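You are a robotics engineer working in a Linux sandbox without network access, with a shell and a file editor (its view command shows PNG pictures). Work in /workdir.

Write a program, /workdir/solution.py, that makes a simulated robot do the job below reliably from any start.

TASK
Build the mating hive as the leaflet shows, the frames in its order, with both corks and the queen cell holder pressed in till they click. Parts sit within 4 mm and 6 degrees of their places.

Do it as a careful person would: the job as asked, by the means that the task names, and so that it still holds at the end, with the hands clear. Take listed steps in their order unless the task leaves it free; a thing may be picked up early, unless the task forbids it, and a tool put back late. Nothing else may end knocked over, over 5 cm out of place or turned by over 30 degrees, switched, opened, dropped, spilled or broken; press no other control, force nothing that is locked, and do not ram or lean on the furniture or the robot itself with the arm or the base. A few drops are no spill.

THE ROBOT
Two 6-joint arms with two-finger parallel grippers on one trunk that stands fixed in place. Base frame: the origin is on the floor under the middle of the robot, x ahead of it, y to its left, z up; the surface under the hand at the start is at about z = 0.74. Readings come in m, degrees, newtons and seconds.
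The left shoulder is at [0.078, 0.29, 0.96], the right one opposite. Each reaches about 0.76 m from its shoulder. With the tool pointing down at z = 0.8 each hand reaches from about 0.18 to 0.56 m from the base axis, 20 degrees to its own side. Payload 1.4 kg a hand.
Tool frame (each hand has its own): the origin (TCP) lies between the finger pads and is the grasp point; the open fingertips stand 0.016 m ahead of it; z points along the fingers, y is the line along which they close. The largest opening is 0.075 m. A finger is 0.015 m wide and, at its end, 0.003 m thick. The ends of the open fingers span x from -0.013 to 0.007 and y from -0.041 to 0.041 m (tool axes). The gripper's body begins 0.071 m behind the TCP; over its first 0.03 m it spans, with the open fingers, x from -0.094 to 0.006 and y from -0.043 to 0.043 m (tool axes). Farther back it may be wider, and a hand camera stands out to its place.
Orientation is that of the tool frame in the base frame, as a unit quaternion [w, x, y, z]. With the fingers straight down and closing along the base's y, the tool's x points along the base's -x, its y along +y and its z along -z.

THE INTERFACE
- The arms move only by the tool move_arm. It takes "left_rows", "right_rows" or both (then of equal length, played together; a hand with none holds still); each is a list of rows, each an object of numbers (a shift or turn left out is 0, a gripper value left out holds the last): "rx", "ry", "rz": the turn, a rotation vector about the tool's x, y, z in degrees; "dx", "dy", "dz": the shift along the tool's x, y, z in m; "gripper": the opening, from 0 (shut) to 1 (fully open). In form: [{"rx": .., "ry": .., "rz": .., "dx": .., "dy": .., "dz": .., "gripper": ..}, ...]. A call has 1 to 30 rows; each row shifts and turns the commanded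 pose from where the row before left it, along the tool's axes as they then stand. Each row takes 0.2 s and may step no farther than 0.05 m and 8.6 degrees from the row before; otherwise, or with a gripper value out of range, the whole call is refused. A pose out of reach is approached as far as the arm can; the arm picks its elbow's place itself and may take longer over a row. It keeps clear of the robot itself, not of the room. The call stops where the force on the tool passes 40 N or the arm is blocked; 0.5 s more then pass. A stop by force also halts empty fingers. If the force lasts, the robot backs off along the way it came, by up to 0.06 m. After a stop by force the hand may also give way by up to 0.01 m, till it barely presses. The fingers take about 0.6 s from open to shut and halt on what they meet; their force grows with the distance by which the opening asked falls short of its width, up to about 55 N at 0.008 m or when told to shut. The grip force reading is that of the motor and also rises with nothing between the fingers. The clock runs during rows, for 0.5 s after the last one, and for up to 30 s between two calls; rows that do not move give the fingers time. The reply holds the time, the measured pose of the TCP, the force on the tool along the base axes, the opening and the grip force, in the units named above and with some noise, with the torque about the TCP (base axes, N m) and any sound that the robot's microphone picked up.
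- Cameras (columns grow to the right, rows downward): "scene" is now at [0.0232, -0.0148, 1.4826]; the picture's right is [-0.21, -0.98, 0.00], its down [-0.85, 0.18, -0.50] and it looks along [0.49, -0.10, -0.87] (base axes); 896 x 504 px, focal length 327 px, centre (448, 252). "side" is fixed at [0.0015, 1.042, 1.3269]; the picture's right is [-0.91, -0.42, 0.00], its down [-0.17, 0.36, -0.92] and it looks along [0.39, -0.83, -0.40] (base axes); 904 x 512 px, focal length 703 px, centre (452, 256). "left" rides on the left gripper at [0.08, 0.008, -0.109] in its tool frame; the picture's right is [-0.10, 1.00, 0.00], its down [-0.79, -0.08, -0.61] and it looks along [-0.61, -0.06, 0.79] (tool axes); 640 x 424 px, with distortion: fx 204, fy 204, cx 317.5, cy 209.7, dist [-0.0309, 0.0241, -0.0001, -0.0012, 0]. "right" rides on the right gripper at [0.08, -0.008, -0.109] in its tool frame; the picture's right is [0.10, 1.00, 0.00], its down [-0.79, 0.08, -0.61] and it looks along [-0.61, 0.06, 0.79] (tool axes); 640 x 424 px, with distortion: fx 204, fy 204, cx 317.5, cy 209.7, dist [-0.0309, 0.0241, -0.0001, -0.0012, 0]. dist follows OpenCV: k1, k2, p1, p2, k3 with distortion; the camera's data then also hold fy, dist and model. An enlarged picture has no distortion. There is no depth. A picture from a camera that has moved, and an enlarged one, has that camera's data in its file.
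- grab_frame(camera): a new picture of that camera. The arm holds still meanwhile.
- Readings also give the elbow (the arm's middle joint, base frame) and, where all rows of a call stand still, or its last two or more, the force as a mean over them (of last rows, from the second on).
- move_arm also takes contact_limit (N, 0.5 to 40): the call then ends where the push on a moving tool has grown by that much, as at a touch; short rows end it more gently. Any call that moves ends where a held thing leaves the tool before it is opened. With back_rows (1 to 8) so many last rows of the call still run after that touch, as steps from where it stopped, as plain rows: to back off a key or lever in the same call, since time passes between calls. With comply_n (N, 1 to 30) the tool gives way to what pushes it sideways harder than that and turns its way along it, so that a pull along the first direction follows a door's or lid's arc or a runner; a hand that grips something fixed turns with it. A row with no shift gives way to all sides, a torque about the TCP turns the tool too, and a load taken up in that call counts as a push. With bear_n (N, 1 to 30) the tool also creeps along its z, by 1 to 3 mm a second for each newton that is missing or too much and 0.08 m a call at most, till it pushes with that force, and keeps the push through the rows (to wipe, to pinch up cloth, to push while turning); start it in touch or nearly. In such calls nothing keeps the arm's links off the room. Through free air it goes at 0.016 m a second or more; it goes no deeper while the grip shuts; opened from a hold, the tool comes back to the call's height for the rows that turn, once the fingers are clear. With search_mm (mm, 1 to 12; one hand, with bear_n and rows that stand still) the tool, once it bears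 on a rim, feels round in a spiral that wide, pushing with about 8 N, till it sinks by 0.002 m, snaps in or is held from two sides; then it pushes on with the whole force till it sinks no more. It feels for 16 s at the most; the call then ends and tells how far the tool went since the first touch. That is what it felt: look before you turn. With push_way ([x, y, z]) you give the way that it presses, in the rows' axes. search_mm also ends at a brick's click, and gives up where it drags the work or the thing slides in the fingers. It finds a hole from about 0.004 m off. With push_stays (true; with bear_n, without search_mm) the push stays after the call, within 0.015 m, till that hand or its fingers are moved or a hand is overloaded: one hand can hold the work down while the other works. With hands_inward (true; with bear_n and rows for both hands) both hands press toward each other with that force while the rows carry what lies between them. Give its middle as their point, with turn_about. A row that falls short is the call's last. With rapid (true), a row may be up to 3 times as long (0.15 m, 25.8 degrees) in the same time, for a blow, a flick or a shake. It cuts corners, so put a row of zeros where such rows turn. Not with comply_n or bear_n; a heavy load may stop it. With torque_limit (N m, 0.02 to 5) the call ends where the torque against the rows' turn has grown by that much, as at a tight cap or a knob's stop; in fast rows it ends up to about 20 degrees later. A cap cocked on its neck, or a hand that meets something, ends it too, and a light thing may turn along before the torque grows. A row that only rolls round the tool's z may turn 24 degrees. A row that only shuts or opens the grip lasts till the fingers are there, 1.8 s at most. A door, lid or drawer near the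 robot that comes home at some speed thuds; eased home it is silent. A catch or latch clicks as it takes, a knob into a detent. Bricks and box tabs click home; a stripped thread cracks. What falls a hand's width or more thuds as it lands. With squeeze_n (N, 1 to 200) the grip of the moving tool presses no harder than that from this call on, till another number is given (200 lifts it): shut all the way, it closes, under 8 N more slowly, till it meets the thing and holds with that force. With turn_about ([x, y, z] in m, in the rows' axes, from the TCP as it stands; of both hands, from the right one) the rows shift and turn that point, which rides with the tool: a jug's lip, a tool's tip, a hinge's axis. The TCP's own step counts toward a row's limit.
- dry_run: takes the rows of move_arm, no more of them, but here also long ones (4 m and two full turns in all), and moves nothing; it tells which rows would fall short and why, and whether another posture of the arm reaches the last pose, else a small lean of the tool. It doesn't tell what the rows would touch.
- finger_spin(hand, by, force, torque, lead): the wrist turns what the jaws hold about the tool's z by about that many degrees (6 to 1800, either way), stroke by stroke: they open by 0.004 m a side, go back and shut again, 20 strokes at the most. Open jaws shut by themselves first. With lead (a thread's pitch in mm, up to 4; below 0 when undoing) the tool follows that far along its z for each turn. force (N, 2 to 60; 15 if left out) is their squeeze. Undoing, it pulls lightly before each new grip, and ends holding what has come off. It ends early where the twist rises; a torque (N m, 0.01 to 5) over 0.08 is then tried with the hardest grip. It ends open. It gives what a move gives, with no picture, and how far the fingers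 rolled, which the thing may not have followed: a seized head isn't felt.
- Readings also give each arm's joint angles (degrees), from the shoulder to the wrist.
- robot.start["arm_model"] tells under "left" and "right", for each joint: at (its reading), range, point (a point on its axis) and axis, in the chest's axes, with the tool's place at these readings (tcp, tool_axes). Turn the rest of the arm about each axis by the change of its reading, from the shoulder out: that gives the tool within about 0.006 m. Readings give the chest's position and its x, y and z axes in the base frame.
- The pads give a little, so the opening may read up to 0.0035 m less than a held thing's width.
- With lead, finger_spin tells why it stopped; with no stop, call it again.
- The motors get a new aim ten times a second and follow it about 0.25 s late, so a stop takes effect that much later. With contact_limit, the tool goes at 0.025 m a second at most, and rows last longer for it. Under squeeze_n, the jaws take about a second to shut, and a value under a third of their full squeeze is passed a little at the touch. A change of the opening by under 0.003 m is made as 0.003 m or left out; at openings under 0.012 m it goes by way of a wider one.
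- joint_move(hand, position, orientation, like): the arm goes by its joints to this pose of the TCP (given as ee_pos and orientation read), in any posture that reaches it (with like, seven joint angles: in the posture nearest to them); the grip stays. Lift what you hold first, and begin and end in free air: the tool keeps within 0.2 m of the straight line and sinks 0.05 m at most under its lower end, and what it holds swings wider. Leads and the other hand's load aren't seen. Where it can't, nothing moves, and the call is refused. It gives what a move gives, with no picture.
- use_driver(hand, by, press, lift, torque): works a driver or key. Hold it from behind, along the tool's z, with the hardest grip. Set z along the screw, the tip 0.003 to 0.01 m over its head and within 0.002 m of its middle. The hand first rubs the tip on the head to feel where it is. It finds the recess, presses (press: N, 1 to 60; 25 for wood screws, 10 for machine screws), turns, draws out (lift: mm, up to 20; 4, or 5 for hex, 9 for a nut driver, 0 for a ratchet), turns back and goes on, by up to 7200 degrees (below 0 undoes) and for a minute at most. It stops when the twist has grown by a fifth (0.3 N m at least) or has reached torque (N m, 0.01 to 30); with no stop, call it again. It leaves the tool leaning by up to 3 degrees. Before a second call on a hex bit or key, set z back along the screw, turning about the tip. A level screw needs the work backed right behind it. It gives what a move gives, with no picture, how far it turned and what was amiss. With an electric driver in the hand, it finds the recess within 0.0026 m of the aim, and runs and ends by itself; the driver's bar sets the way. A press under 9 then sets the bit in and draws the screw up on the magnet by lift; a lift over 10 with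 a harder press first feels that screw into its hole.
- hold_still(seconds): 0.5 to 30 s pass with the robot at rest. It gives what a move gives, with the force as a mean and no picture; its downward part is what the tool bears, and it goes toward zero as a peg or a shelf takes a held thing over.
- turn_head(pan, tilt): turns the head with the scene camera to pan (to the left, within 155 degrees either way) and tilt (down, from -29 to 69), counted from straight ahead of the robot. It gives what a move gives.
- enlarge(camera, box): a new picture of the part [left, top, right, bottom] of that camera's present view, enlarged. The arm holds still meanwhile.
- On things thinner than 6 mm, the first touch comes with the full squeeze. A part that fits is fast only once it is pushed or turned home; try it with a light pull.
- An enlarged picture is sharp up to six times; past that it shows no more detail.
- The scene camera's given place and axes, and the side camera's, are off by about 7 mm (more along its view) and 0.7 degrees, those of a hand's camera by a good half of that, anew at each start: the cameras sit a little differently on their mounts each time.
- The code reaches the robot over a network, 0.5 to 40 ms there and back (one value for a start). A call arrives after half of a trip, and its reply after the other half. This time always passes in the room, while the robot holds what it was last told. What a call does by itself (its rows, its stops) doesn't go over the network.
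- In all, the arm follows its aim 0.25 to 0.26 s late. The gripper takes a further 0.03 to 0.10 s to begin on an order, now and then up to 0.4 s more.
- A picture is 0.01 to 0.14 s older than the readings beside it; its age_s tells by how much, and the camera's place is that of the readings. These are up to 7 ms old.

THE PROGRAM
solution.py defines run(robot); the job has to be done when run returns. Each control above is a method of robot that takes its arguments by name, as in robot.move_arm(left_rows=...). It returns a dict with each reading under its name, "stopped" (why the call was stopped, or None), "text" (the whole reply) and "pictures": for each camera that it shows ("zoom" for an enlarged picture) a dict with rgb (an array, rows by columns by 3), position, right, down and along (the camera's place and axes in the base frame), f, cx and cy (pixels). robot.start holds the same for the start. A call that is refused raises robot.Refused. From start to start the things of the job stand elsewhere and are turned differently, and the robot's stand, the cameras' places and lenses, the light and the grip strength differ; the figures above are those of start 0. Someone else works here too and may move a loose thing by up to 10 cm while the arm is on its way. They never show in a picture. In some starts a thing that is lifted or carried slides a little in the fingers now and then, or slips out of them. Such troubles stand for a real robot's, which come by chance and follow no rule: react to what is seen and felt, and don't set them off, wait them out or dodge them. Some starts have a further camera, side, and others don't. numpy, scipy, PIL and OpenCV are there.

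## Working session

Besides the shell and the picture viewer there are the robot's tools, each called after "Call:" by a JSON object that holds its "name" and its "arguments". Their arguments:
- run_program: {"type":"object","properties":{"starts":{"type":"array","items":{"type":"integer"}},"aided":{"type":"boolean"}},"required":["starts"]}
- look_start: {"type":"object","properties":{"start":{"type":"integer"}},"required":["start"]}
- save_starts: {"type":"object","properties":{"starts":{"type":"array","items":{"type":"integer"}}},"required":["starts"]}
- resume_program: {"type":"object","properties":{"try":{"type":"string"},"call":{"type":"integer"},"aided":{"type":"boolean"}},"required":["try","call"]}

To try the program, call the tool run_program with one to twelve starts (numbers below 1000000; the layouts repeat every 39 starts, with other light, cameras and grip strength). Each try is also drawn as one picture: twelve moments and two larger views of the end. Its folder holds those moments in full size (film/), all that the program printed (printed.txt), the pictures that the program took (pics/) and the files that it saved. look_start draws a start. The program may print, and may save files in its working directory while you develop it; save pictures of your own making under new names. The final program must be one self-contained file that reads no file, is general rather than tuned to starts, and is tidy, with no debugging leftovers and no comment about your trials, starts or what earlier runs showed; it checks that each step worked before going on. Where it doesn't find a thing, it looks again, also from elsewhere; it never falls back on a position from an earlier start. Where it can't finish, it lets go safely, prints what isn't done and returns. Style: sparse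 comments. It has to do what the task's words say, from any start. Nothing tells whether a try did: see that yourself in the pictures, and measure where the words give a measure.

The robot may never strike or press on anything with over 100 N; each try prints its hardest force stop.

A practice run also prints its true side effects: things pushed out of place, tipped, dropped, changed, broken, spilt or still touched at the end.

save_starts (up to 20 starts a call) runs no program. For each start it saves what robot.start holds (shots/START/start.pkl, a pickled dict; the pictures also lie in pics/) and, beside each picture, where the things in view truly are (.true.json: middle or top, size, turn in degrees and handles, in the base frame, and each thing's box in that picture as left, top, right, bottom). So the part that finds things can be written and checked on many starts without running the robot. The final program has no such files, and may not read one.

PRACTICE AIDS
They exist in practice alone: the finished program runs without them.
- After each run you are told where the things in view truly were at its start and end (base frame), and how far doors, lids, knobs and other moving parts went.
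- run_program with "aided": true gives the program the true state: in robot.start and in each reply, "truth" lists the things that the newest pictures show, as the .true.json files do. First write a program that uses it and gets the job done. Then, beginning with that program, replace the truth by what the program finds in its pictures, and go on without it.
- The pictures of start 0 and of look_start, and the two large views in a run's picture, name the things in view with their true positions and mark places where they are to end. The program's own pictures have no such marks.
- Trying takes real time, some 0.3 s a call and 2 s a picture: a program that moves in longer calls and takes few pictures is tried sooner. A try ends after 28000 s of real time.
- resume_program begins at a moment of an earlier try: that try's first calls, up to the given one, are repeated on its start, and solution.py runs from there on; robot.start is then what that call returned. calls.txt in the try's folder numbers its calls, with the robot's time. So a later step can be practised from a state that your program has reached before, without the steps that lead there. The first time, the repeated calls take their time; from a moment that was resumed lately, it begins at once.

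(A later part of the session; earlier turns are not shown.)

View /tmp/m.png

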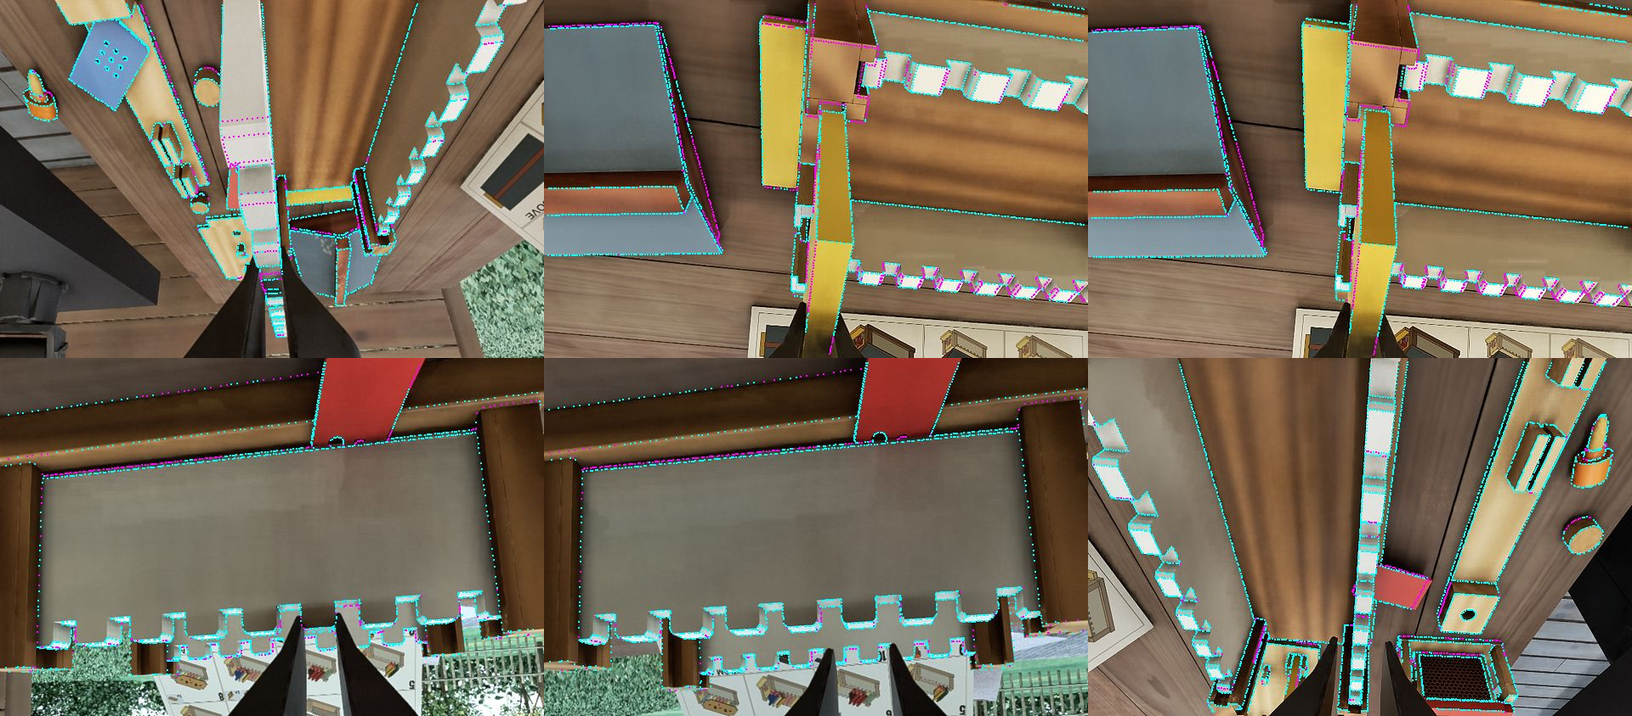

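```bash
cd /workdir; ls; wc -l src/*.py; cat src/i_arm.py
```

```text
b0.pkl
b1.pkl
bp.py
build.py
dev.py
dev2.py
dims.py
e1.py
e2.py
e3.py
e4.py
e5.py
e6.py
ed.py
kv.pkl
lg.sh
log.txt
mont.py
par.sh
pics
runs
shots
solution.py
src
src_old
src_old2
src_old3
src_old4
src_old5
start0
t_b2.py
t_bench.py
t_bundle.py
t_col.py
t_col2.py
t_dbg.py
t_dbg2.py
t_dim.py
t_dry.py
t_find.py
t_fing.py
t_fing2.py
t_fitdim.py
t_grip.py
t_hive.py
t_hole.py
t_jump.py
t_kin.py
t_leaf.py
t_leaf2.py
t_log.py
t_look.py
t_map.py
t_mos.py
t_odds.py
t_plan.py
t_plat.py
t_rack.py
t_rel.py
t_roof.py
t_slide.py
t_small.py
t_stat.py
t_tmp.py
t_world.py
t_zoom.py
v
w0.pkl
worlds.pkl
ws
x1.py
x2.py
x3.py
x4.py
x5.py
x_common.py
x_survey.py
z_debug.py
   206 src/a_kin.py
   125 src/b_solid.py
   121 src/c_shapes.py
   293 src/d_see.py
   173 src/e_find.py
   255 src/f_world.py
   158 src/g_hand.py
   415 src/h_plan.py
   197 src/i_arm.py
   333 src/j_job.py
   321 src/k_build.py
  2597 total


# ---------------------------------------------------------------- moving an arm

PARKED = np.array([-110.0, 0, 65, 85, 90, 0])
MARKS = np.array([(0, 0, 16), (-95, 0, -50), (95, 0, -130), (-44, 0, -166)]) * MM
STILL = {'dx': 0.0}


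class Snag(Exception):
    """A step didn't go as it should."""


def bent(q):
    """Keeps the joints within their ranges and the elbow a little bent, since the force readings run wild where it is straight."""
    return (q + max(25 - q[2], 0) * np.array([0, -0.49, 1, -0.51, 0, 0])).clip(Q_LOW + 0.3, Q_HIGH - 0.3)


def route(chain, room, start, goal, width, load, other):
    """Joint angles to pass through on a clear way, which keeps the more distance the farther it is from its ends."""
    marks = np.vstack([MARKS, load[::max(1, len(load) // 8)]])
    ends = placed(chain.forward(np.array([start, goal]))[0], marks)
    low = np.r_[Q_LOW[:2], min(34, start[2], goal[2]) - 0.5, Q_LOW[3:]]

    def free(q, ease):
        T = chain.forward(q)[0]
        away = np.linalg.norm(placed(T, marks)[:, None] - ends, axis=-1).max(-1).min(-1) / ease
        grade = np.digitize(away, (0.025, 0.05, 0.09))
        good = room.clear(chain, q, width, grade, load if len(load) else None) & np.all((q > low) & (q < Q_HIGH), 1)
        good[good] = apart(*balls(chain, q[good], width, load[::3]), *other) > np.array([-0.02, -0.005, 0.01, 0.03])[grade[good]]
        return good | (away < 0.008)

    def farthest(a, b, ease):
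        """How much of the way from a to b is clear, from 0 to 1."""
        sweep = np.linalg.norm(np.diff(placed(chain.forward(np.linspace(a, b, 5))[0], marks), axis=0), axis=-1).max(1).sum()
        s = np.linspace(0, 1, int(sweep / 0.009) + 3)
        for some in np.split(np.arange(1, len(s)), [4, 14, 40]):
            good = free(a + s[some, None] * (b - a), ease) if len(some) else np.ones(1, bool)
            if not good.all():
                return s[some[good.argmin()] - 1]
        return 1

    def length(path):
        return np.linalg.norm(np.diff(path, axis=0) * (1, 1, 0.8, 0.6, 0.5, 0.3), axis=-1).sum(0)

    def shortened(path, ease):
        kept = [0]
        while kept[-1] < len(path) - 1:
            i = kept[-1]
            kept.append(next(k for k in range(len(path) - 1, i, -1) if k == i + 1 or farthest(path[i], path[k], ease) == 1))
        return [path[k] for k in kept]

    if farthest(start, goal, 1) == 1:
        return [start, goal]
    trees, found = ([[start]], [[goal]]), []
    for k in range(1500):
        ease = 1 + k // 300 * 0.6
        mine, theirs = trees[k % 2], trees[1 - k % 2]
        branch = mine[RNG.integers(len(mine))]
        T, far = chain.forward(branch[-1])[0][0], RNG.uniform(0.04, 0.14)
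        if k % 6 < 2 or k < 8:
            step = Z * RNG.uniform(0.2, 1) - T[:3, 2] * RNG.uniform(0, 1) * (k > 1) + RNG.normal(0, min(0.03 * k, 0.5), 3)
            aim = chain.solve(shifted(T, far * unit(step)))[0][0]
        else:
            aim = branch[-1] + far * (RNG.normal(0, 130, 6) - (0, 130, 0, 0, 0, 0)) + (theirs[0][0] - branch[-1]) * RNG.uniform(-0.7, 0.7, 6).clip(0)
        share = farthest(branch[-1], aim, ease)
        if share > 0.2:
            mine.append(branch + [branch[-1] + (aim - branch[-1]) * share * 0.9])
            for match in sorted(theirs, key=lambda t: length([mine[-1][-1], t[-1]]) + 0.3 * length(t))[:2]:
                if farthest(mine[-1][-1], match[-1], ease) == 1:
                    found.append(shortened((mine[-1] + match[::-1])[::1 - 2 * (k % 2)], ease))
        if len(found) > 3 or found and k > 100:
            return min(found, key=length)
    raise Snag('no clear way for the %s arm' % chain.hand)


class Arm(Chain):
    """An arm: its joints read q, are told aim and stay short of it by sag; its tool is truly at T and holds load at G."""

    def __init__(self, robot, hand):
        super().__init__(hand)
        self.robot, self.other, self.view = robot, None, None
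        self.q, self.load, self.G, self.opening, self.lost, self.clicked = None, None, None, 0.075, False, False
        self.note(robot.start)
        self.aim, self.sag = self.q, np.zeros(6)
        self.eye = inv(self.T) @ View(robot.start['pictures'][hand]).told

    def note(self, reply):
        read = pose(reply[self.hand + '_ee_pos'], Rotation.from_quat(np.roll(reply[self.hand + '_orientation'], -1)).as_matrix())
        q = arm_solve(self.hand, read)[0][0]
        if self.q is not None and np.linalg.norm(q - self.q) > 0.1:
            self.travel(np.linalg.norm(q - self.q))
        self.q, self.width, self.force = q, reply[self.hand + '_gripper_width'], np.array(reply[self.hand + '_contact_force'])
        self.update()

    def update(self):
        self.T = self.forward(self.q)[0][0]
        if self.load is not None:
            self.load.T = self.T @ inv(self.G)

    def play(self, qs, extra=(STILL,), **options):
        """Sends the joints through qs, one row each."""
        aims = [self.aim] + [bent(q + self.sag) for q in qs]
        Ts = arm_chain(self.hand, np.array(aims))[0]
        steps = [inv(a) @ b for a, b in zip(Ts, Ts[1:])]
        rows = [dict(zip(('dx', 'dy', 'dz', 'rx', 'ry', 'rz'), np.r_[D[:3, 3], np.degrees(rotvec(D))].tolist())) for D in steps] + list(extra)
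        self.lost = False
        for some in np.array_split(np.arange(len(rows)), (len(rows) + 29) // 30):
            reply = self.robot.move_arm(**{self.hand + '_rows': [rows[i] for i in some]}, **options)
            self.clicked |= 'snap' in reply['text'] or 'click' in reply['text']
            self.note(reply)
            self.other.note(reply)
            if reply['stopped']:
                self.aim, self.lost = self.q, 'left the tool' in reply['stopped']
                raise Snag(reply['stopped'])
            self.aim = aims[min(some[-1] + 1, len(qs))]

    def rows(self, qs, pace):
        """Thins out a dense path to rows of at most pace metres."""
        qs = np.asarray(qs)
        pts = placed(arm_chain(self.hand, qs)[0], np.vstack([np.eye(3), -np.eye(3)]) * 0.25)
        count = np.r_[0, np.cumsum(np.linalg.norm(np.diff(pts, axis=0), axis=-1).max(1) / pace + 1e-9)]
        ticks = np.linspace(0, count[-1], int(count[-1]) + 2)[1:]
        return list(np.column_stack([np.interp(ticks, count, joint) for joint in qs.T]))

    def shake(self, q, size):
        """Rows of a dying shake, which leaves the joints in the middle of their friction and play."""
        return [q + size * a * np.array([1, -0.7, 0.7, 1, 1, 1.3]) for a in np.repeat([1, -0.75, 0.55, -0.4, 0.27, -0.15, 0], 2) if size]

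    def follow(self, nodes, shake):
        qs, nodes = [], [self.aim - self.sag] + nodes
        for a, b in zip(nodes, nodes[1:]):
            dense = np.linspace(a, b, 100)
            pts = placed(arm_chain(self.hand, dense)[0], MARKS)
            rest = np.minimum(*[np.linalg.norm(pts - end, axis=-1).max(1) for end in pts[[0, -1]]])
            qs += self.rows(dense, np.minimum(0.012 + 0.3 * rest[1:], 0.033))
        self.play(qs + self.shake(qs[-1], shake))
        self.sag = self.aim - self.q

    def line(self, T, pace):
        """Rows for a straight move of the aim to a true pose."""
        first = self.aim - self.sag
        start = self.forward(first)[0][0]
        qs, spare = self.solve([blend(start, T, s) for s in np.linspace(0, 1, 12)])
        if spare[-1] < -4 or np.abs(np.diff(qs, axis=0)).max() > 25:
            raise Snag('out of reach of the %s arm' % self.hand)
        return self.rows(np.vstack([first, qs[1:]]), pace)

    def glide(self, T, pace=0.008, shake=0.0):
        qs = self.line(T, pace)
        self.play(qs + self.shake(qs[-1], shake))
        caught = gap(self.T, T)[0] > 5 * MM and self.force[2] > 8
        if shake and not caught:
            self.sag = self.aim - self.q

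    def back_off(self):
        """Draws the tool back along its fingers, and leans it where the arm's reach asks for that."""
        Ts = [self.T @ at(0, 0, -STAND_OFF * share) @ turn(Y, lean) for share in (1, 0.5) for lean in (0, -5, 5, -10, 10, -18, 18)]
        spare = self.solve(Ts)[1].clip(max=3)
        if spare.max() > -3:
            self.glide(Ts[spare.argmax()])

    def bear(self, force):
        """Presses straight down."""
        self.play([], [STILL] * 12, bear_n=force, push_way=(-self.T[2, :3]).tolist())
        self.aim = self.q

    def grip(self, *widths):
        self.play([], [{'gripper': float(np.clip(w / 0.075, 0, 1))} for w in widths] + [STILL])

    def body(self):
        """The gripper and its load, as things that hide others."""
        return gripper(self.T, self.width) + [self.load] * (self.load is not None)

    def carried(self):
        return np.zeros((0, 3)) if self.load is None else carry(inv(self.G), outline(self.load.name))

    def picture(self, pts, least=250):
        """An enlarged picture from the hand's camera that takes in these points."""
        lens = self.robot.start['pictures'][self.hand]
        size = np.array(lens['rgb'].shape[1::-1])
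        local = carry(inv(self.T @ self.eye), pts)
        px = (local[:, :2] / local[:, 2:].clip(0.02) * lens['f'] + (lens['cx'], lens['cy'])).clip(0, size)
        half = size / 2 * np.clip(np.max((np.ptp(px, axis=0) + 40) / size), least / size[0], 0.96)
        middle = ((px.min(0) + px.max(0)) / 2).clip(half, size - half)
        view = View(self.robot.enlarge(camera=self.hand, box=[int(v) for v in (*middle - half, *middle + half)])['pictures']['zoom'])
        self.view, view.T = view, self.T @ self.eye
        return view

    def find_fingers(self):
        """Finds how the camera truly sits, from the outline of the open fingers."""
        view = self.picture(carry(self.T, np.array([(0, 55, 16), (0, -55, 16), (0, 0, -35)]) * MM))
        fingers, roots = gripper(self.T, self.width, FINGER_FACE)[:2], Thing('', Shape([block((-100, 8), 170, (-80, -40), 'black')]), self.T)
        if merit_of(fit([view], fingers, [roots], [Unknown([view], view.T[:3, 3], leeway(3.2, 0.25))])) < 0.7:
            return False
        self.eye = inv(self.T) @ view.T
        return True
```

```bash
cd /workdir; cat src/j_job.py
```

```text
# ---------------------------------------------------------------- moving and looking

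class Hands:
    """The two arms in the world of things."""

    def __init__(self, robot):
        self.robot, self.world, self.tried = robot, World(), collections.Counter()
        self.arms = [Arm(robot, hand) for hand in HANDS]
        self.arms[0].other, self.arms[1].other = self.arms[::-1]

    def room(self, but=()):
        return self.world.room([arm.load for arm in self.arms] + list(but))

    def go(self, arm, q, shake=0.0):
        other = arm.other
        nodes = route(arm, self.room(), arm.q, q, arm.width, arm.carried(), balls(other, other.q, other.width, other.carried()))
        arm.follow(nodes[1:], shake)

    def reach(self, arm, T, shake=0.0):
        q, spare = arm.solve(T)
        if spare[0] < -4:
            raise Snag('out of reach of the %s arm' % arm.hand)
        self.go(arm, q[0], shake)

    def park(self, arm):
        if arm.load is None and np.abs(arm.q - PARKED).max() > 5:
            self.go(arm, PARKED)

    def overview(self, pan=-8, tilt=57):
        for arm in self.arms:
            self.park(arm)
        self.robot.turn_head(pan=pan, tilt=tilt)
        view = mosaic([self.robot.enlarge(camera='scene', box=[left, top, left + 304, top + 171])['pictures']['zoom']
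                       for top in (84, 249) for left in (0, 296, 592)])
        view.T = view.told @ self.world.level
        return view

    def vantage(self, arm, part, T):
        """A pose well clear of everything, from which the hand sees a part that it is to grip at T."""
        back, up = np.array(list(itertools.product((45, 60, 80, 105), (0, 20, 45, 75, 110)))).T
        Ts = np.array([shifted(T @ at(0, 0, -b), Z * u * MM) for b, u in zip(back, up)])
        q, spare = arm.solve(Ts)
        room, other = self.room(), arm.other
        near = apart(*balls(arm, q, arm.width), *balls(other, other.q, other.width, other.carried()))
        cost = (np.hypot(back, up) + 100 * ~self.room([part]).shows(eyes_of(Ts), T[:3, 3]) + 80 * ~room.clear(arm, q, arm.width, 3)
                + 200 * ~room.clear(arm, q, arm.width, 2) + 80 * (near < 0.02) + 20 * (7 - spare).clip(0) + 1000 * (spare < 1))
        return Ts[cost.argmin()] if cost.min() < 500 else T @ at(0, 0, -STAND_OFF)

    @staticmethod
    def focus(arm, part, T):
        corners = np.vstack([part.corners, carry(T, part.shape.corners)])
        tips = carry(arm.T, np.array([(0, 40, 16), (0, -40, 16), (20, 0, 50)]) * MM)
        return np.vstack([corners[(corners - arm.T[:3, 3]) @ arm.T[:3, 0] > -0.04], tips])

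    def look(self, arm, pts, target=None, ways=None):
        """Looks at some points and corrects the arms, the load and the things. Returns how well each thing fits."""
        view, world, other = arm.picture(pts), self.world, arm.other
        own, others = arm.body(), other.body()
        fixed = [t for t in world.known([arm.load, other.load]) if t.name != 'leaflet']
        near = [t for t in fixed if np.linalg.norm(t.centre - pts.mean(0)) < t.shape.radius + 0.5 * np.linalg.norm(np.ptp(pts, axis=0)) + 0.2]
        everything = near + own + others + [world['leaflet'], world.platform]

        def match(things, unknowns, most=500, wide=True):
            return fit([view], things, [t for t in everything if t and t not in things], unknowns, most, wide, 3 if wide else 1)

        def seek(things, members, pivot, ways, most):
            """Fits within the usual leeway or, where that fits badly, within a wider one. Returns the unknown and its widening."""
            usual, wide = Unknown(members, pivot, ways), Unknown(members, pivot, 3 * ways)
            merit = merit_of(match(things, [usual], most))
            if merit < 0.45 and merit_of(match(things, [wide], most)) > max(merit + 0.15, 0.55):
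                return wide, 3
            usual.set(usual.x)
            return usual, 1

        before = [(t, t.T) for t in fixed + own + others]
        eye, surprise = seek(near, [view] + own, arm.T[:3, 3], arm.ways(arm.q), 200)
        unknowns = [eye] + [Unknown(world.family(b), b.centre, slack(b) / 2) for b in near if b.base is None and b is not target]
        if target is not None and target is other.load:
            unknowns.append(seek([target], others, other.T[:3, 3], np.hstack([other.ways(other.q), leeway(3, 1)]), 500)[0])
        elif target is not None:
            for u in unknowns:
                u.leave(target)
            ways = slack(target) if ways is None else ways
            kin = [t for t in world.family(target) if t not in own] if target.base is None else [target]
            seek(kin, kin, target.centre, ways, 500)
            unknowns.append(Unknown(kin, target.centre, ways / 2))
        shares = match(near + [target] * (target is not None and target not in near), unknowns, wide=False)
        if merit_of(shares) < 0.25 and shares.get(target, [0])[0] < 0.4:
            view.T, eye.doubt = arm.T @ arm.eye, eye.ways @ eye.ways.T
            for thing, T in before:
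                thing.T = T
        arm.doubt = arm.doubt * surprise ** 2
        if arm.load is not None and arm.load.sure:
            part, tool = arm.load, own[2].T
            part.T = tool @ inv(squared(part.name, arm.G, arm.hold))
            ways = leeway((1.5, 0.4, 1.5), (0.7, 3, 0.7), tool) if part.name in PRESSED else leeway((3, 0.4, 3), (0.7, 4, 0.7), tool)
            ways = np.hstack([ways, leeway(0, (0, 0, 3 * (part.name in ROUND)), part.T)])
            shares.update(match([part], [seek([part], [part], tool[:3, 3], ways, 700)[0]], 700, False))
            arm.G = inv(part.T) @ tool
        if target is not None and target is other.load:
            other.learn(other.q, others[2].T, unknowns[-1].doubt)
        arm.learn(arm.q, own[2].T, eye.doubt)
        arm.update()
        other.update()
        return shares

    def calibrate(self, arm):
        self.park(arm.other)
        x, side = self.world['hive'].T[0, 3], SIDE[arm.hand]
        down = turn(Y, 180)
        arm.grip(0.075)
        for k, T in enumerate((pose((0.5 * x + 0.09, 0.2 * side, 1.0), down),
                               pose((x - 0.12, -0.08 + 0.2 * side, 0.98), turn(Z, -45 * side) @ turn(Y, -15) @ down),
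                               pose((x - 0.1, -0.08 + 0.16 * side, 0.97), turn(Z, 10 * side) @ turn(Y, -25) @ down))):
            self.reach(arm, T)
            if k == 0:
                arm.find_fingers()
            self.look(arm, carry(arm.T, [(0.08, 0.3, 0.2), (0.08, -0.3, 0.2), (0, 0, 0.016)]))


# ---------------------------------------------------------------- taking and setting

# The crown board goes down between the posts one corner after the other: height over the posts, roll, pitch and offsets.
CORNER_BY_CORNER = ((4, 0, 0, 0, 0), (10, 4.9, 2, 3, 3), (2.75, 4.9, 2, 3, 3), (2.75, 4.9, 2, 3, -3), (-0.75, 0, 2, 3, -2.5),
                    (-0.75, 0, 2, -3.5, 3), (-3.75, 4.9, 1.45, -3, 2.5), (-3.75, 4.9, 1.45, -3, -3), (-8.5, 0, 0.8, -2, -2), (-12, 0, 0, 0, 0))


class Handler(Hands):
    def see_part(self, arm, part, least, either_way=False):
        share, n = self.look(arm, self.focus(arm, part, part.T), part)[part]
        if either_way:
            over = Thing(part.name, part.shape, part.T @ pose(2 * part.shape.centre) @ turn(X, 180))
            hiders = self.world.known([part]) + arm.body()
            other, m = fit([arm.view], [over], hiders, [Unknown([over], over.centre, slack(part))], tries=2)[over]
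            if (other - 0.5) * m > (share - 0.5) * n + 10 * part.T[2, 2]:
                part.T, share, n = over.T, other, m
        if share < least and n >= 20 or not part.sure and share < 0.55:
            part.sure = part is arm.other.load
            raise Snag('the %s is not where it was' % part.name)
        part.sure = True

    def sight(self, arm, part, hold):
        """Brings the open hand near a part and looks. Tells whether the part lies as it was thought to."""
        before, arm.opening = part.T, hold.opening
        arm.grip(hold.opening)
        self.reach(arm, self.vantage(arm, part, part.T @ hold.A))
        self.see_part(arm, part, 0.45, part.name == 'cork' and part.base is None and abs(part.T[2, 2]) > 0.95)
        shift, angle = gap(before @ hold.G, part.T @ hold.G)
        return shift < 6 * MM and angle < 6

    def close_on(self, arm, part, hold):
        """Brings the open fingers round a part by sight and shuts them. Returns the tool's pose in the part's frame."""
        def wanted(back=0):
            return part.T @ hold.A @ at(0, 0, -back)

        self.reach(arm, wanted(STAND_OFF), 0.5)
        self.see_part(arm, part, 0.3)
        room = min((hold.opening - hold.width) / 2, 7 * MM)
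        if abs((inv(wanted()) @ arm.T)[1, 3]) > 0.4 * room or room < 4 * MM:
            arm.glide(wanted(0.8 * STAND_OFF), shake=0.5)
            self.see_part(arm, part, 0.3)
        for _ in range(3):
            arm.glide(wanted())
            self.see_part(arm, part, 0.2)
            if gap(arm.T, wanted())[0] < 2.5 * MM:
                break
        if gap(arm.T, wanted())[0] > 6 * MM:
            raise Snag('the fingers do not get round the %s' % part.name)
        G = inv(part.T) @ arm.T
        arm.grip(*np.arange(hold.opening - 8 * MM, hold.width + 6 * MM, -8 * MM), hold.width + 2 * MM, hold.width - 3 * MM, 0, 0)
        return G

    def take(self, arm, part, hold):
        G = hold.G @ inv(hold.A) @ self.close_on(arm, part, hold)
        if not -5 * MM < arm.width - hold.width < 4 * MM:
            raise Snag('the fingers missed the %s' % part.name)
        arm.load, arm.G, arm.hold, arm.clicked = part, squared(part.name, G, hold), hold, False

    def see_load(self, arm, T=None, target=None, ways=None):
        """Checks by sight that the load is still held as planned. Tells whether the thing that it is to go to is in its place."""
        part = arm.load
        shares = self.look(arm, self.focus(arm, part, part.T if T is None else T), target, ways)
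        share, n = shares[part]
        if share < 0.25 and n >= 30 and arm.width < arm.hold.width - 2 * MM:
            arm.lost = True
            raise Snag('the %s is not in the hand' % part.name)
        shift, angle = gap(arm.G, arm.hold.G)
        if shift > 7 * MM or angle > 8 and part.name not in ROUND:
            arm.hold = Holds(squared(part.name, arm.G, arm.hold), arm.hold.width, arm.hold.opening, 0)
            raise Snag('the %s has slid in the fingers' % part.name)
        kin = {t: shares[t] for t in self.world.family(target) if t in shares} if target else {}
        return sum(n for _, n in kin.values()) < 40 or merit_of(kin) > 0.3

    def pick(self, arm, part, hold):
        way = way_out(part)
        self.take(arm, part, hold)
        arm.source, part.base = (part.base, part.T), None
        arm.glide(shifted(arm.T, way[-1]))
        self.see_load(arm)

    def let_go(self, arm):
        hold = arm.hold
        arm.glide(arm.T)
        arm.load, arm.opening = None, hold.opening
        arm.grip(hold.width + 2 * MM, hold.opening)
        arm.back_off()

    def hand_over(self, arm, plan):
        part, taker = arm.load, plan.taker
        self.reach(arm, plan.S @ arm.G)
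        self.see_load(arm)
        self.sight(taker, part, plan.take)
        self.take(taker, part, plan.take)
        taker.source = arm.source
        self.let_go(arm)
        self.park(arm)
        self.see_load(taker)

    def lower(self, arm, S):
        part = arm.load
        arm.glide(shifted(S, 0.006 * Z) @ arm.G)
        arm.glide(shifted(S, -0.004 * Z) @ arm.G, 0.002)
        self.let_go(arm)
        part.T, part.sure = S, False

    def set_down(self, arm, S):
        part = arm.load
        self.reach(arm, shifted(S, 0.03 * Z) @ arm.G)
        self.see_load(arm, S)
        self.lower(arm, S)
        part.sure = self.look(arm, self.focus(arm, part, S), part)[part][0] > 0.55

    def insert(self, arm, parent, local, seat):
        """Brings the load over its place, feels it into its guides and lowers it to local, from where it settles on its seat."""
        part = arm.load
        name, gate = part.name, GATE.get(part.name, DEPTH[part.name])
        lean, sink = 1.2 * ('slide' in name), 11 if name == 'roof' else 8 if name in PRESSED else 6

        def place(height=0.0, x=0.0, y=0.0):
            return parent.T @ local @ at(x, y, height)

        def see():
            if not self.see_load(arm, place(), parent):
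                raise Snag('the hive is not where it was')

        def above():
            heights = part.off(place())[:, 2]
            return heights.mean() - 0.4 if name in PRESSED else heights.max()

        def follow(path):
            arm.play(list(arm.solve(np.array(path) @ arm.G)[0]))

        def wiggle(heights, size, lean):
            twist = np.degrees((size - 2) * MM / max(part.shape.radius, 0.06))
            path = [place(h, size * np.sin(k * 0.41), lean + size * np.sin(k * np.pi / 3)) @ turn(Z, twist * np.sin(k * 0.7))
                    for k, h in enumerate(heights)]
            follow(path + [place(heights[-1], 0, lean)])

        def tilt_in(s):
            stops = [place(gate + h, s * x, s * y) @ turn(X, s * roll) @ turn(Y, -s * pitch) for h, roll, pitch, x, y in CORNER_BY_CORNER]
            follow([blend(a, b, k / 4) for a, b in zip(stops, stops[1:]) for k in (1, 2, 3, 4)])

        hovers = [place(DEPTH[name] + h, 0, -8 * lean) @ arm.G for h in (25, 17, 10)]
        hover = next((T for T in hovers if arm.solve(T)[1][0] > 7), hovers[-1])
        for T in [shifted(hover, (-0.13, 0, 0.01))] * (name == 'roof') + [hover]:
            self.reach(arm, T, 0.4)
            see()
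        arm.source = self.world['hive'], place()
        if gate < DEPTH[name]:
            arm.glide(place(DEPTH[name] + 6) @ arm.G)
        for attempt in range(4):
            for _ in range(3):
                arm.glide(place(gate + 4, 0, -2 * lean) @ arm.G, shake=0.5)
                see()
                if above() > gate + 16:
                    raise Snag('the %s is caught on its way in' % name)
                if np.abs(part.off(place(gate + 4, 0, -2 * lean))[:, :2]).max() < 2:
                    break
            if name == 'crown board' and attempt % 2 == 0:
                tilt_in((1 - attempt) * -np.sign(arm.G[0, 3]))
            else:
                wiggle(np.maximum(gate + 3 - np.arange(22 + 6 * attempt), gate - sink), 2.0 + 0.9 * attempt, lean)
            see()
            if above() < gate - 2 or arm.clicked and name in PRESSED:
                break
        else:
            raise Snag('the %s does not go in' % name)
        for attempt in range(8 * (name not in PRESSED)):
            goal = max(above() - 25, -4)
            arm.glide(place(goal) @ arm.G, 0.005)
            if above() < 2.5:
                break
            if goal < 0 or above() > goal + 6:
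                see()
                if above() < 2.5 + attempt * (goal < 0):
                    break
                wiggle([max(above() - 6, -4)] * 15, 2, 0)
        self.let_go(arm)
        part.T = parent.T @ seat @ inv(place()) @ part.T
        self.confirm(arm, part, lambda: parent.T @ seat)

    def press(self, part, place):
        """Presses on a part that sits in its hole with the shut fingertips, till it clicks."""
        planner = Planner(self.arms, self.room([part]), part.name, [place], [0.03 * Z], None)
        plan = cheapest(planner.direct(arm, pushes(part.name)) for arm in self.arms)
        if not np.isfinite(plan.cost):
            raise Snag('no way to press the %s' % part.name)
        arm = plan.chain
        self.park(arm.other)
        self.reach(arm, shifted(place, 0.035 * Z) @ plan.hold.G)
        arm.grip(0)
        arm.clicked, arm.opening = False, 0
        for height in (0.015, 0.006):
            self.see_part(arm, part, 0.2)
            arm.glide(pose(part.T[:3, 3] + height * Z, place) @ plan.hold.G, shake=0.5)
        arm.bear(30)
        arm.glide(shifted(arm.T, 0.03 * Z))
        self.see_part(arm, part, 0.2)
        self.tried[part] += 1
        part.home = arm.clicked or self.tried[part] > 1 and np.linalg.norm((part.T - place)[:3, 3]) < 2 * MM

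    def confirm(self, arm, part, place):
        """Checks by sight that a part which was let go sits at its place."""
        doubt = 2 + np.abs(part.off(place())).max() / 3
        part.T, part.base = blend(part.T, place(), 0.6), self.world['hive']
        share, n = self.look(arm, self.focus(arm, part, place()), part, leeway((doubt / 2, doubt / 2, doubt), (1, 1, 0.5)))[part]
        if n >= 20 and (share < 0.3 or share > 0.55 and np.abs(part.off(place())).max() > 4):
            part.sure = share > 0.55
            raise Snag('the %s does not sit at its place' % part.name)
        if arm.clicked or part.name not in PRESSED:
            part.T, part.home = place(), True
```

```bash
cd /workdir; cat src/k_build.py
```

```text
# ---------------------------------------------------------------- getting at things

class Fetcher(Handler):
    def planner(self, part, place, step=None):
        room = self.world.room([part], step) if step else self.room([part])
        return Planner(self.arms, room, part.name, landings(part.name, place), way_in(part.name), self.world.top())

    def outlook(self, spots, weight):
        """The arm and pose from which the hand's camera sees the most of some weighted spots, and those that it sees."""
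        room, options = self.room(), []
        for arm in self.arms:
            aims = spots[RNG.choice(len(spots), 600, p=weight / weight.sum())]
            Ts = np.array([tool_pose(aim, RNG.normal(0, 0.35, 3) - Z, RNG.normal(0, 1, 3)) @ at(-50, 0, -RNG.uniform(90, 230)) for aim in aims])
            q, spare = arm.solve(Ts)
            Ts, q = Ts[spare > 8], q[spare > 8]
            for T in Ts[room.clear(arm, q, arm.width, 3)][:80]:
                eye = eyes_of(T[None])[0]
                x, y, z = ((spots - eye) @ T[:3, :3]).T
                seen = (-0.5 * z < x) & (x < 0.2 * z) & (np.abs(y) < 0.6 * z) & (z < 0.42) & (eye[2] - spots[:, 2] > 0.7 * z)
                seen[seen] = room.shows(eye, spots[seen])
                options.append((weight @ seen, arm, T, seen))
        if not any(o[0] for o in options):
            raise Snag('no place to look from')
        return max(options, key=lambda o: o[0])[1:]

    def scan(self, names):
        """Looks from close by for parts that are missing or doubtful."""
        world = self.world
        doubtful = [t for t in world.known() if t.name in names and not t.sure and t.base is None]
        world.things = [t for t in world.things if t not in doubtful]
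        spots, weight = world.nooks(np.array(self.robot.start['pictures']['scene']['position']))
        for thing in doubtful:
            weight += 50 * np.exp(-np.sum((spots - thing.centre)[:, :2] ** 2, 1) / 0.03 ** 2)
        for _ in range(10):
            if not set(names) & set(world.missing()):
                return
            arm, T, seen = self.outlook(spots, weight)
            self.park(arm.other)
            self.reach(arm, T)
            self.look(arm, np.vstack([spots[seen], spots[seen] + 0.03 * Z, arm.T[:3, 3]]))
            world.search(arm.view, arm.body(), fallen=True, least=0.65)
            weight[seen] *= 0.02

    def fetch(self, part, plan):
        """Takes a part in whatever way it can be had and sets it down where there is room."""
        arm = plan.chain
        self.park(arm.other)
        if not self.sight(arm, part, plan.hold):
            return
        G = self.close_on(arm, part, plan.hold)
        self.tried[part.name] += 1
        square = any(abs(arm.width / MM + 0.8 - width) < 1.5 for _, _, width, _, _ in SPOTS[part.name])
        if arm.width < 1.5 * MM or not square and self.tried[part.name] % 3:
            raise Snag('the fingers have no sound hold of the %s' % part.name)
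        arm.load, arm.G, arm.hold = part, G, Holds(G, arm.width, max(plan.hold.opening, arm.width + 0.01), 0)
        arm.source, arm.clicked, part.sure = (None, part.T), False, False
        arm.glide(shifted(arm.T, 0.03 * Z))
        self.reach(arm, shifted(plan.S, 0.03 * Z) @ G)
        self.look(arm, carry(arm.T, [(0.06, 0.12, 0.06), (0.06, -0.12, 0.06), (0, 0, 0)]))
        self.lower(arm, shifted(plan.S, 0.002 * Z))
        self.scan([part.name])

    def shove(self, thing, hardship, gain):
        """Drags or pushes a thing over the table, if that makes it less hard to deal with."""
        plan = Slider(self.arms, self.world, thing).best(hardship, gain)
        if not np.isfinite(plan.cost):
            return False
        arm, hold, first = plan.chain, plan.hold, thing.T
        self.park(arm.other)
        if not self.sight(arm, thing, hold):
            return True
        if plan.kind == 'drag':
            self.close_on(arm, thing, hold)
            end = shifted(plan.end, 3 * MM * Z)
            arm.glide(shifted(arm.T, 3 * MM * Z))
            arm.glide(end, 0.005)
            arm.glide(shifted(end, ((end - arm.T)[:3, 3] * (0.8, 0.8, 0)).clip(-0.01, 0.01)), 0.004)
            arm.glide(shifted(arm.T, -2 * MM * Z))
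            arm.grip(hold.width + 2 * MM, hold.opening)
        else:
            back = -0.01 * unit((plan.end - first @ hold.A)[:3, 3])
            self.reach(arm, shifted(thing.T @ hold.A, back + 0.02 * Z))
            self.see_part(arm, thing, 0.3)
            arm.glide(shifted(thing.T @ hold.A, back))
            arm.glide(thing.T @ inv(first) @ plan.end, 0.004)
            arm.glide(shifted(arm.T, back + 0.01 * Z))
        self.world.move(thing, plan.S)
        arm.back_off()
        self.world.review(self.overview())
        return True

    def free(self, part, place, step=None):
        """Does something to make a part easier to take. Tells whether there was anything to do."""
        planner = self.planner(part, place)
        if part.name in SMALL:
            plan = planner.aside(planner.picks(part.T, [0.03 * Z], rough_grips(part.name)), part.T, self.planner(part, place, step))
            if np.isfinite(plan.cost):
                self.fetch(part, plan)
                return True
        hardship = functools.partial(planner.hardship, holds=planner.ends() if part.name == 'roof' else None)
        return part.base is None and (self.shove(part, hardship, 1) or step is None and self.make_room(part, place))

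    def shift(self, thing, hardship, gain):
        """Moves a thing so that it is less hard to deal with, but never far from where it stood."""
        def bounded(S):
            return hardship(S) + [1000 * (shift > 0.046 or angle > 20) for shift, angle in (gap(T, thing.stood) for T in S)]

        return self.shove(thing, bounded, gain)

    def shift_to(self, thing, site):
        ends = 0.14 * np.outer(BOTH, Y if thing.name == 'rack' else X)
        return self.shift(thing, lambda S: np.linalg.norm(placed(S, ends) - carry(site, ends), axis=(1, 2)) / MM, 12)

    def make_room(self, part, place):
        """Moves a thing a little that stands too close to a part."""
        world, options = self.world, []
        for thing in world.known([part]):
            if thing.name in HANDLES and np.linalg.norm(carry(thing.T, outline(thing.name)) - part.centre, axis=1).min() < 0.1:
                now = thing.T
                sites = np.array([shifted(thing.stood @ turn(Z, yaw), 0.041 * turn(Z, way)[:3, 0]) for way in range(0, 360, 30) for yaw in (-16, -8, 0, 8, 16)])
                risk = Slider(self.arms, world, thing).risk(sites) + [gap(site, now)[1] / 10 for site in sites]
                for k in np.flatnonzero(risk < risk.min() + 9):
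                    world.move(thing, sites[k])
                    ease = sum(np.exp(-h.cost / 3).sum() for h in self.planner(part, place).picks(part.T, [], rough_grips(part.name)).values())
                    options += [(risk[k] / 3 - np.log(ease), thing, sites[k])] if ease else []
                world.move(thing, now)
        return any(self.shift_to(thing, site) for _, thing, site in sorted(options, key=lambda o: o[0])[:4])

    def easy(self, part, place):
        planner = self.planner(part, place, part.name)
        picks = planner.picks(part.T, way_out(part))
        return sum(np.sum(h.cost < 4) for h in picks.values()) > 3 and np.isfinite(planner.plan(picks).cost)

    def sort_out(self, up_to=1.0):
        """Moves the small parts that won't be easy to take when their turn comes. Returns those that stay hard."""
        stuck = []
        for name, local in {name: local for name, local in STEPS if name in SMALL}.items():
            place = self.world.place(local)
            for _ in range(4):
                hard = [t for t in self.world.known() if t.name == name and t.centre[0] < up_to and not self.easy(t, place)]
                self.tried['sort', name] += bool(hard)
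                if self.tried['sort', name] > 7 or not any(self.free(part, place, name) for part in hard):
                    stuck += hard
                    break
        return stuck

    def prepare(self):
        """Sees to it that the parts and their places can be got at, before the walls stand in the way."""
        world, x = self.world, self.world['hive'].stood[0, 3]
        self.scan(list(DEPTH))
        if x > 0.552 or any(t.centre[0] > x for t in self.sort_out()):
            world.site = shifted(world['hive'].stood, -0.042 * X)
            self.sort_out(x)
            for _ in range(4):
                if not self.shift_to(world['hive'], world.site):
                    break
            world.site = None
            self.sort_out()


# ---------------------------------------------------------------- the work

class Builder(Fetcher):
    def begin(self):
        world = self.world
        for arm in self.arms:
            arm.glide(shifted(arm.T, Z * max(0, 1.0 - arm.T[2, 3])))
        for pan, tilt in ((-8, 57), (-16, 53), (2, 53)):
            view = self.overview(pan, tilt)
            world.survey(view)
            if all(world[name] for name in ('hive', 'stand', 'rack', 'roof', 'crown board')):
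                break
        if not world['hive']:
            raise Snag('the hive is not to be seen')
        world.search(view)
        for arm in self.arms:
            self.calibrate(arm)

    def advance(self, part, parent, local):
        """Brings a part to its place, or some way towards it."""
        planner, seen = self.planner(part, parent.T @ local), parent.T
        arm = next((a for a in self.arms if a.load is part), None)
        there = part.base is self.world['hive'] and np.linalg.norm((part.T - parent.T @ local)[:2, 3]) < 4 * MM
        if there and part.name in PRESSED and part.T[2, 2] > 0.98:
            return self.press(part, parent.T @ local)
        plan = planner.plan(planner.picks(part.T, way_out(part)) if arm is None else {arm: arm.hold[None]})
        if arm is None and part.name not in SMALL and plan.cost > 14:
            plan = cheapest([plan, planner.plan(planner.picks(part.T, way_out(part), rough_grips(part.name)))])
        if arm is None and part.name == 'roof' and part.base is None and 14 < plan.cost < np.inf and self.tried[part] < 2:
            self.tried[part] += 1
            if self.free(part, parent.T @ local):
                return
        if not np.isfinite(plan.cost):
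            if arm is not None:
                return self.put_aside(arm)
            if any(planner.ends().values()):
                done = self.free(part, parent.T @ local)
            else:
                done = self.shift(self.world['hive'], lambda S: planner.hardship(S @ inv(self.world['hive'].T) @ parent.T @ local), 1)
            if not done:
                raise Snag('no way to get at the %s' % part.name)
            return
        if arm is None:
            arm = plan.chain
            self.park(arm.other)
            if not self.sight(arm, part, plan.hold):
                return
            part.home = there and any(np.abs(part.off(T)).max() < 2.5 for T in alike(part.name, parent.T @ local))
            if part.home:
                return
            self.pick(arm, part, plan.hold)
        while plan.kind == 'hand over':
            self.hand_over(arm, plan)
            arm, plan = plan.taker, plan.then
        if plan.kind == 'place':
            end = inv(seen) @ plan.S
            self.insert(arm, parent, end, min(alike(part.name, local), key=lambda T: gap(T, end)[1]))
        else:
            self.set_down(arm, plan.S)

    def put_aside(self, arm):
        part = arm.load
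        planner = self.planner(part, part.T)
        poses = [group[0].T for group in rests(part.name, True)]
        for T in poses + [part.T] if part.sure else [part.T] + poses:
            plan = planner.aside({arm: arm.hold[None]}, T, planner)
            if np.isfinite(plan.cost):
                self.reach(arm, shifted(plan.S, 0.03 * Z) @ arm.G)
                return self.lower(arm, plan.S)
        raise Snag('no room to put the %s down' % part.name)

    def withdraw(self, arm):
        """Draws a hand, with what it holds, out from between the things."""
        part = arm.load
        if part is not None and (arm.lost or arm.width < arm.hold.width - 5 * MM):
            arm.load, part.sure, (part.base, part.T) = None, False, arm.source
        elif part is not None and part.name in PRESSED and arm.clicked:
            (part.base, part.T), part.home = arm.source, True
            return self.let_go(arm)
        if arm.load is None and np.abs(arm.q - PARKED).max() > 5:
            arm.grip(max(arm.width, arm.opening))
            arm.back_off()
        elif arm.load is not None:
            lifts = [shifted(arm.T, Z * h * MM) for h in range(0, 140, 10)]
            q, spare = arm.solve(lifts)
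            done = self.room().clear(arm, q, arm.width, 1, arm.carried()) | (np.r_[spare[1:], -9] < 0)
            if done.argmax():
                arm.glide(lifts[done.argmax()], 0.005)

    def recover(self):
        """Clears the hands away and takes stock."""
        for arm in sorted(self.arms, key=lambda a: a.load is not None):
            self.withdraw(arm)
            self.park(arm)
        holder = next((a for a in self.arms if a.load), None)
        if holder and not holder.load.sure:
            self.put_aside(holder)
        elif holder:
            if self.see_load(holder, None, self.world['hive']):
                return
            self.go(holder, PARKED)
        self.world.review(self.overview())

    def persist(self, action, *args):
        reason = None
        for _ in range(8):
            try:
                if reason:
                    self.recover()
                return action(*args)
            except (Snag, self.robot.Refused) as snag:
                reason = snag
        raise Snag(reason)

    def step(self, name, local):
        world, hive = self.world, self.world['hive']
        parent, spot = world[PARENT.get(name, 'hive')], carry(hive.T @ local, 0 * Z)
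        if parent is not hive:
            local = inv(dict(STEPS)[parent.name]) @ local
            if parent.name == 'crown board' and parent.T[:3, 0] @ hive.T[:3, 0] < 0:
                local = turn(Z, 180) @ local
        for _ in range(12):
            if not any(a.load for a in self.arms) and not any(t.name == name and not t.home and (t.sure or t.base) for t in world.known()):
                self.scan([name])
            parts = [a.load for a in self.arms if a.load] or [t for t in world.known() if t.name == name and not t.home]
            if not parts:
                raise Snag('the %s is not to be seen' % name)
            part = min(parts, key=lambda t: np.linalg.norm(t.centre - spot) + (t.base is not hive and not t.sure))
            self.advance(part, parent, local)
            if part.home:
                return
        raise Snag('the %s does not come within reach' % name)

    def finish(self):
        """Lets go of what is still held and takes the hands away."""
        for arm in sorted(self.arms, key=lambda a: a.load is not None):
            with contextlib.suppress(Snag, self.robot.Refused):
                if arm.load is not None:
                    self.withdraw(arm)
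                if arm.load is not None:
                    self.put_aside(arm)
                self.park(arm)

    def build(self):
        left = list(STEPS)
        try:
            self.begin()
            with contextlib.suppress(Snag):
                self.persist(self.prepare)
            while left:
                self.persist(self.step, *left[0])
                left.pop(0)
        except (Snag, self.robot.Refused) as snag:
            print('Stopped: %s. Not in place: %s.' % (snag, ', '.join(name for name, _ in left)))
        self.finish()


def run(robot):
    Builder(robot).build()
```

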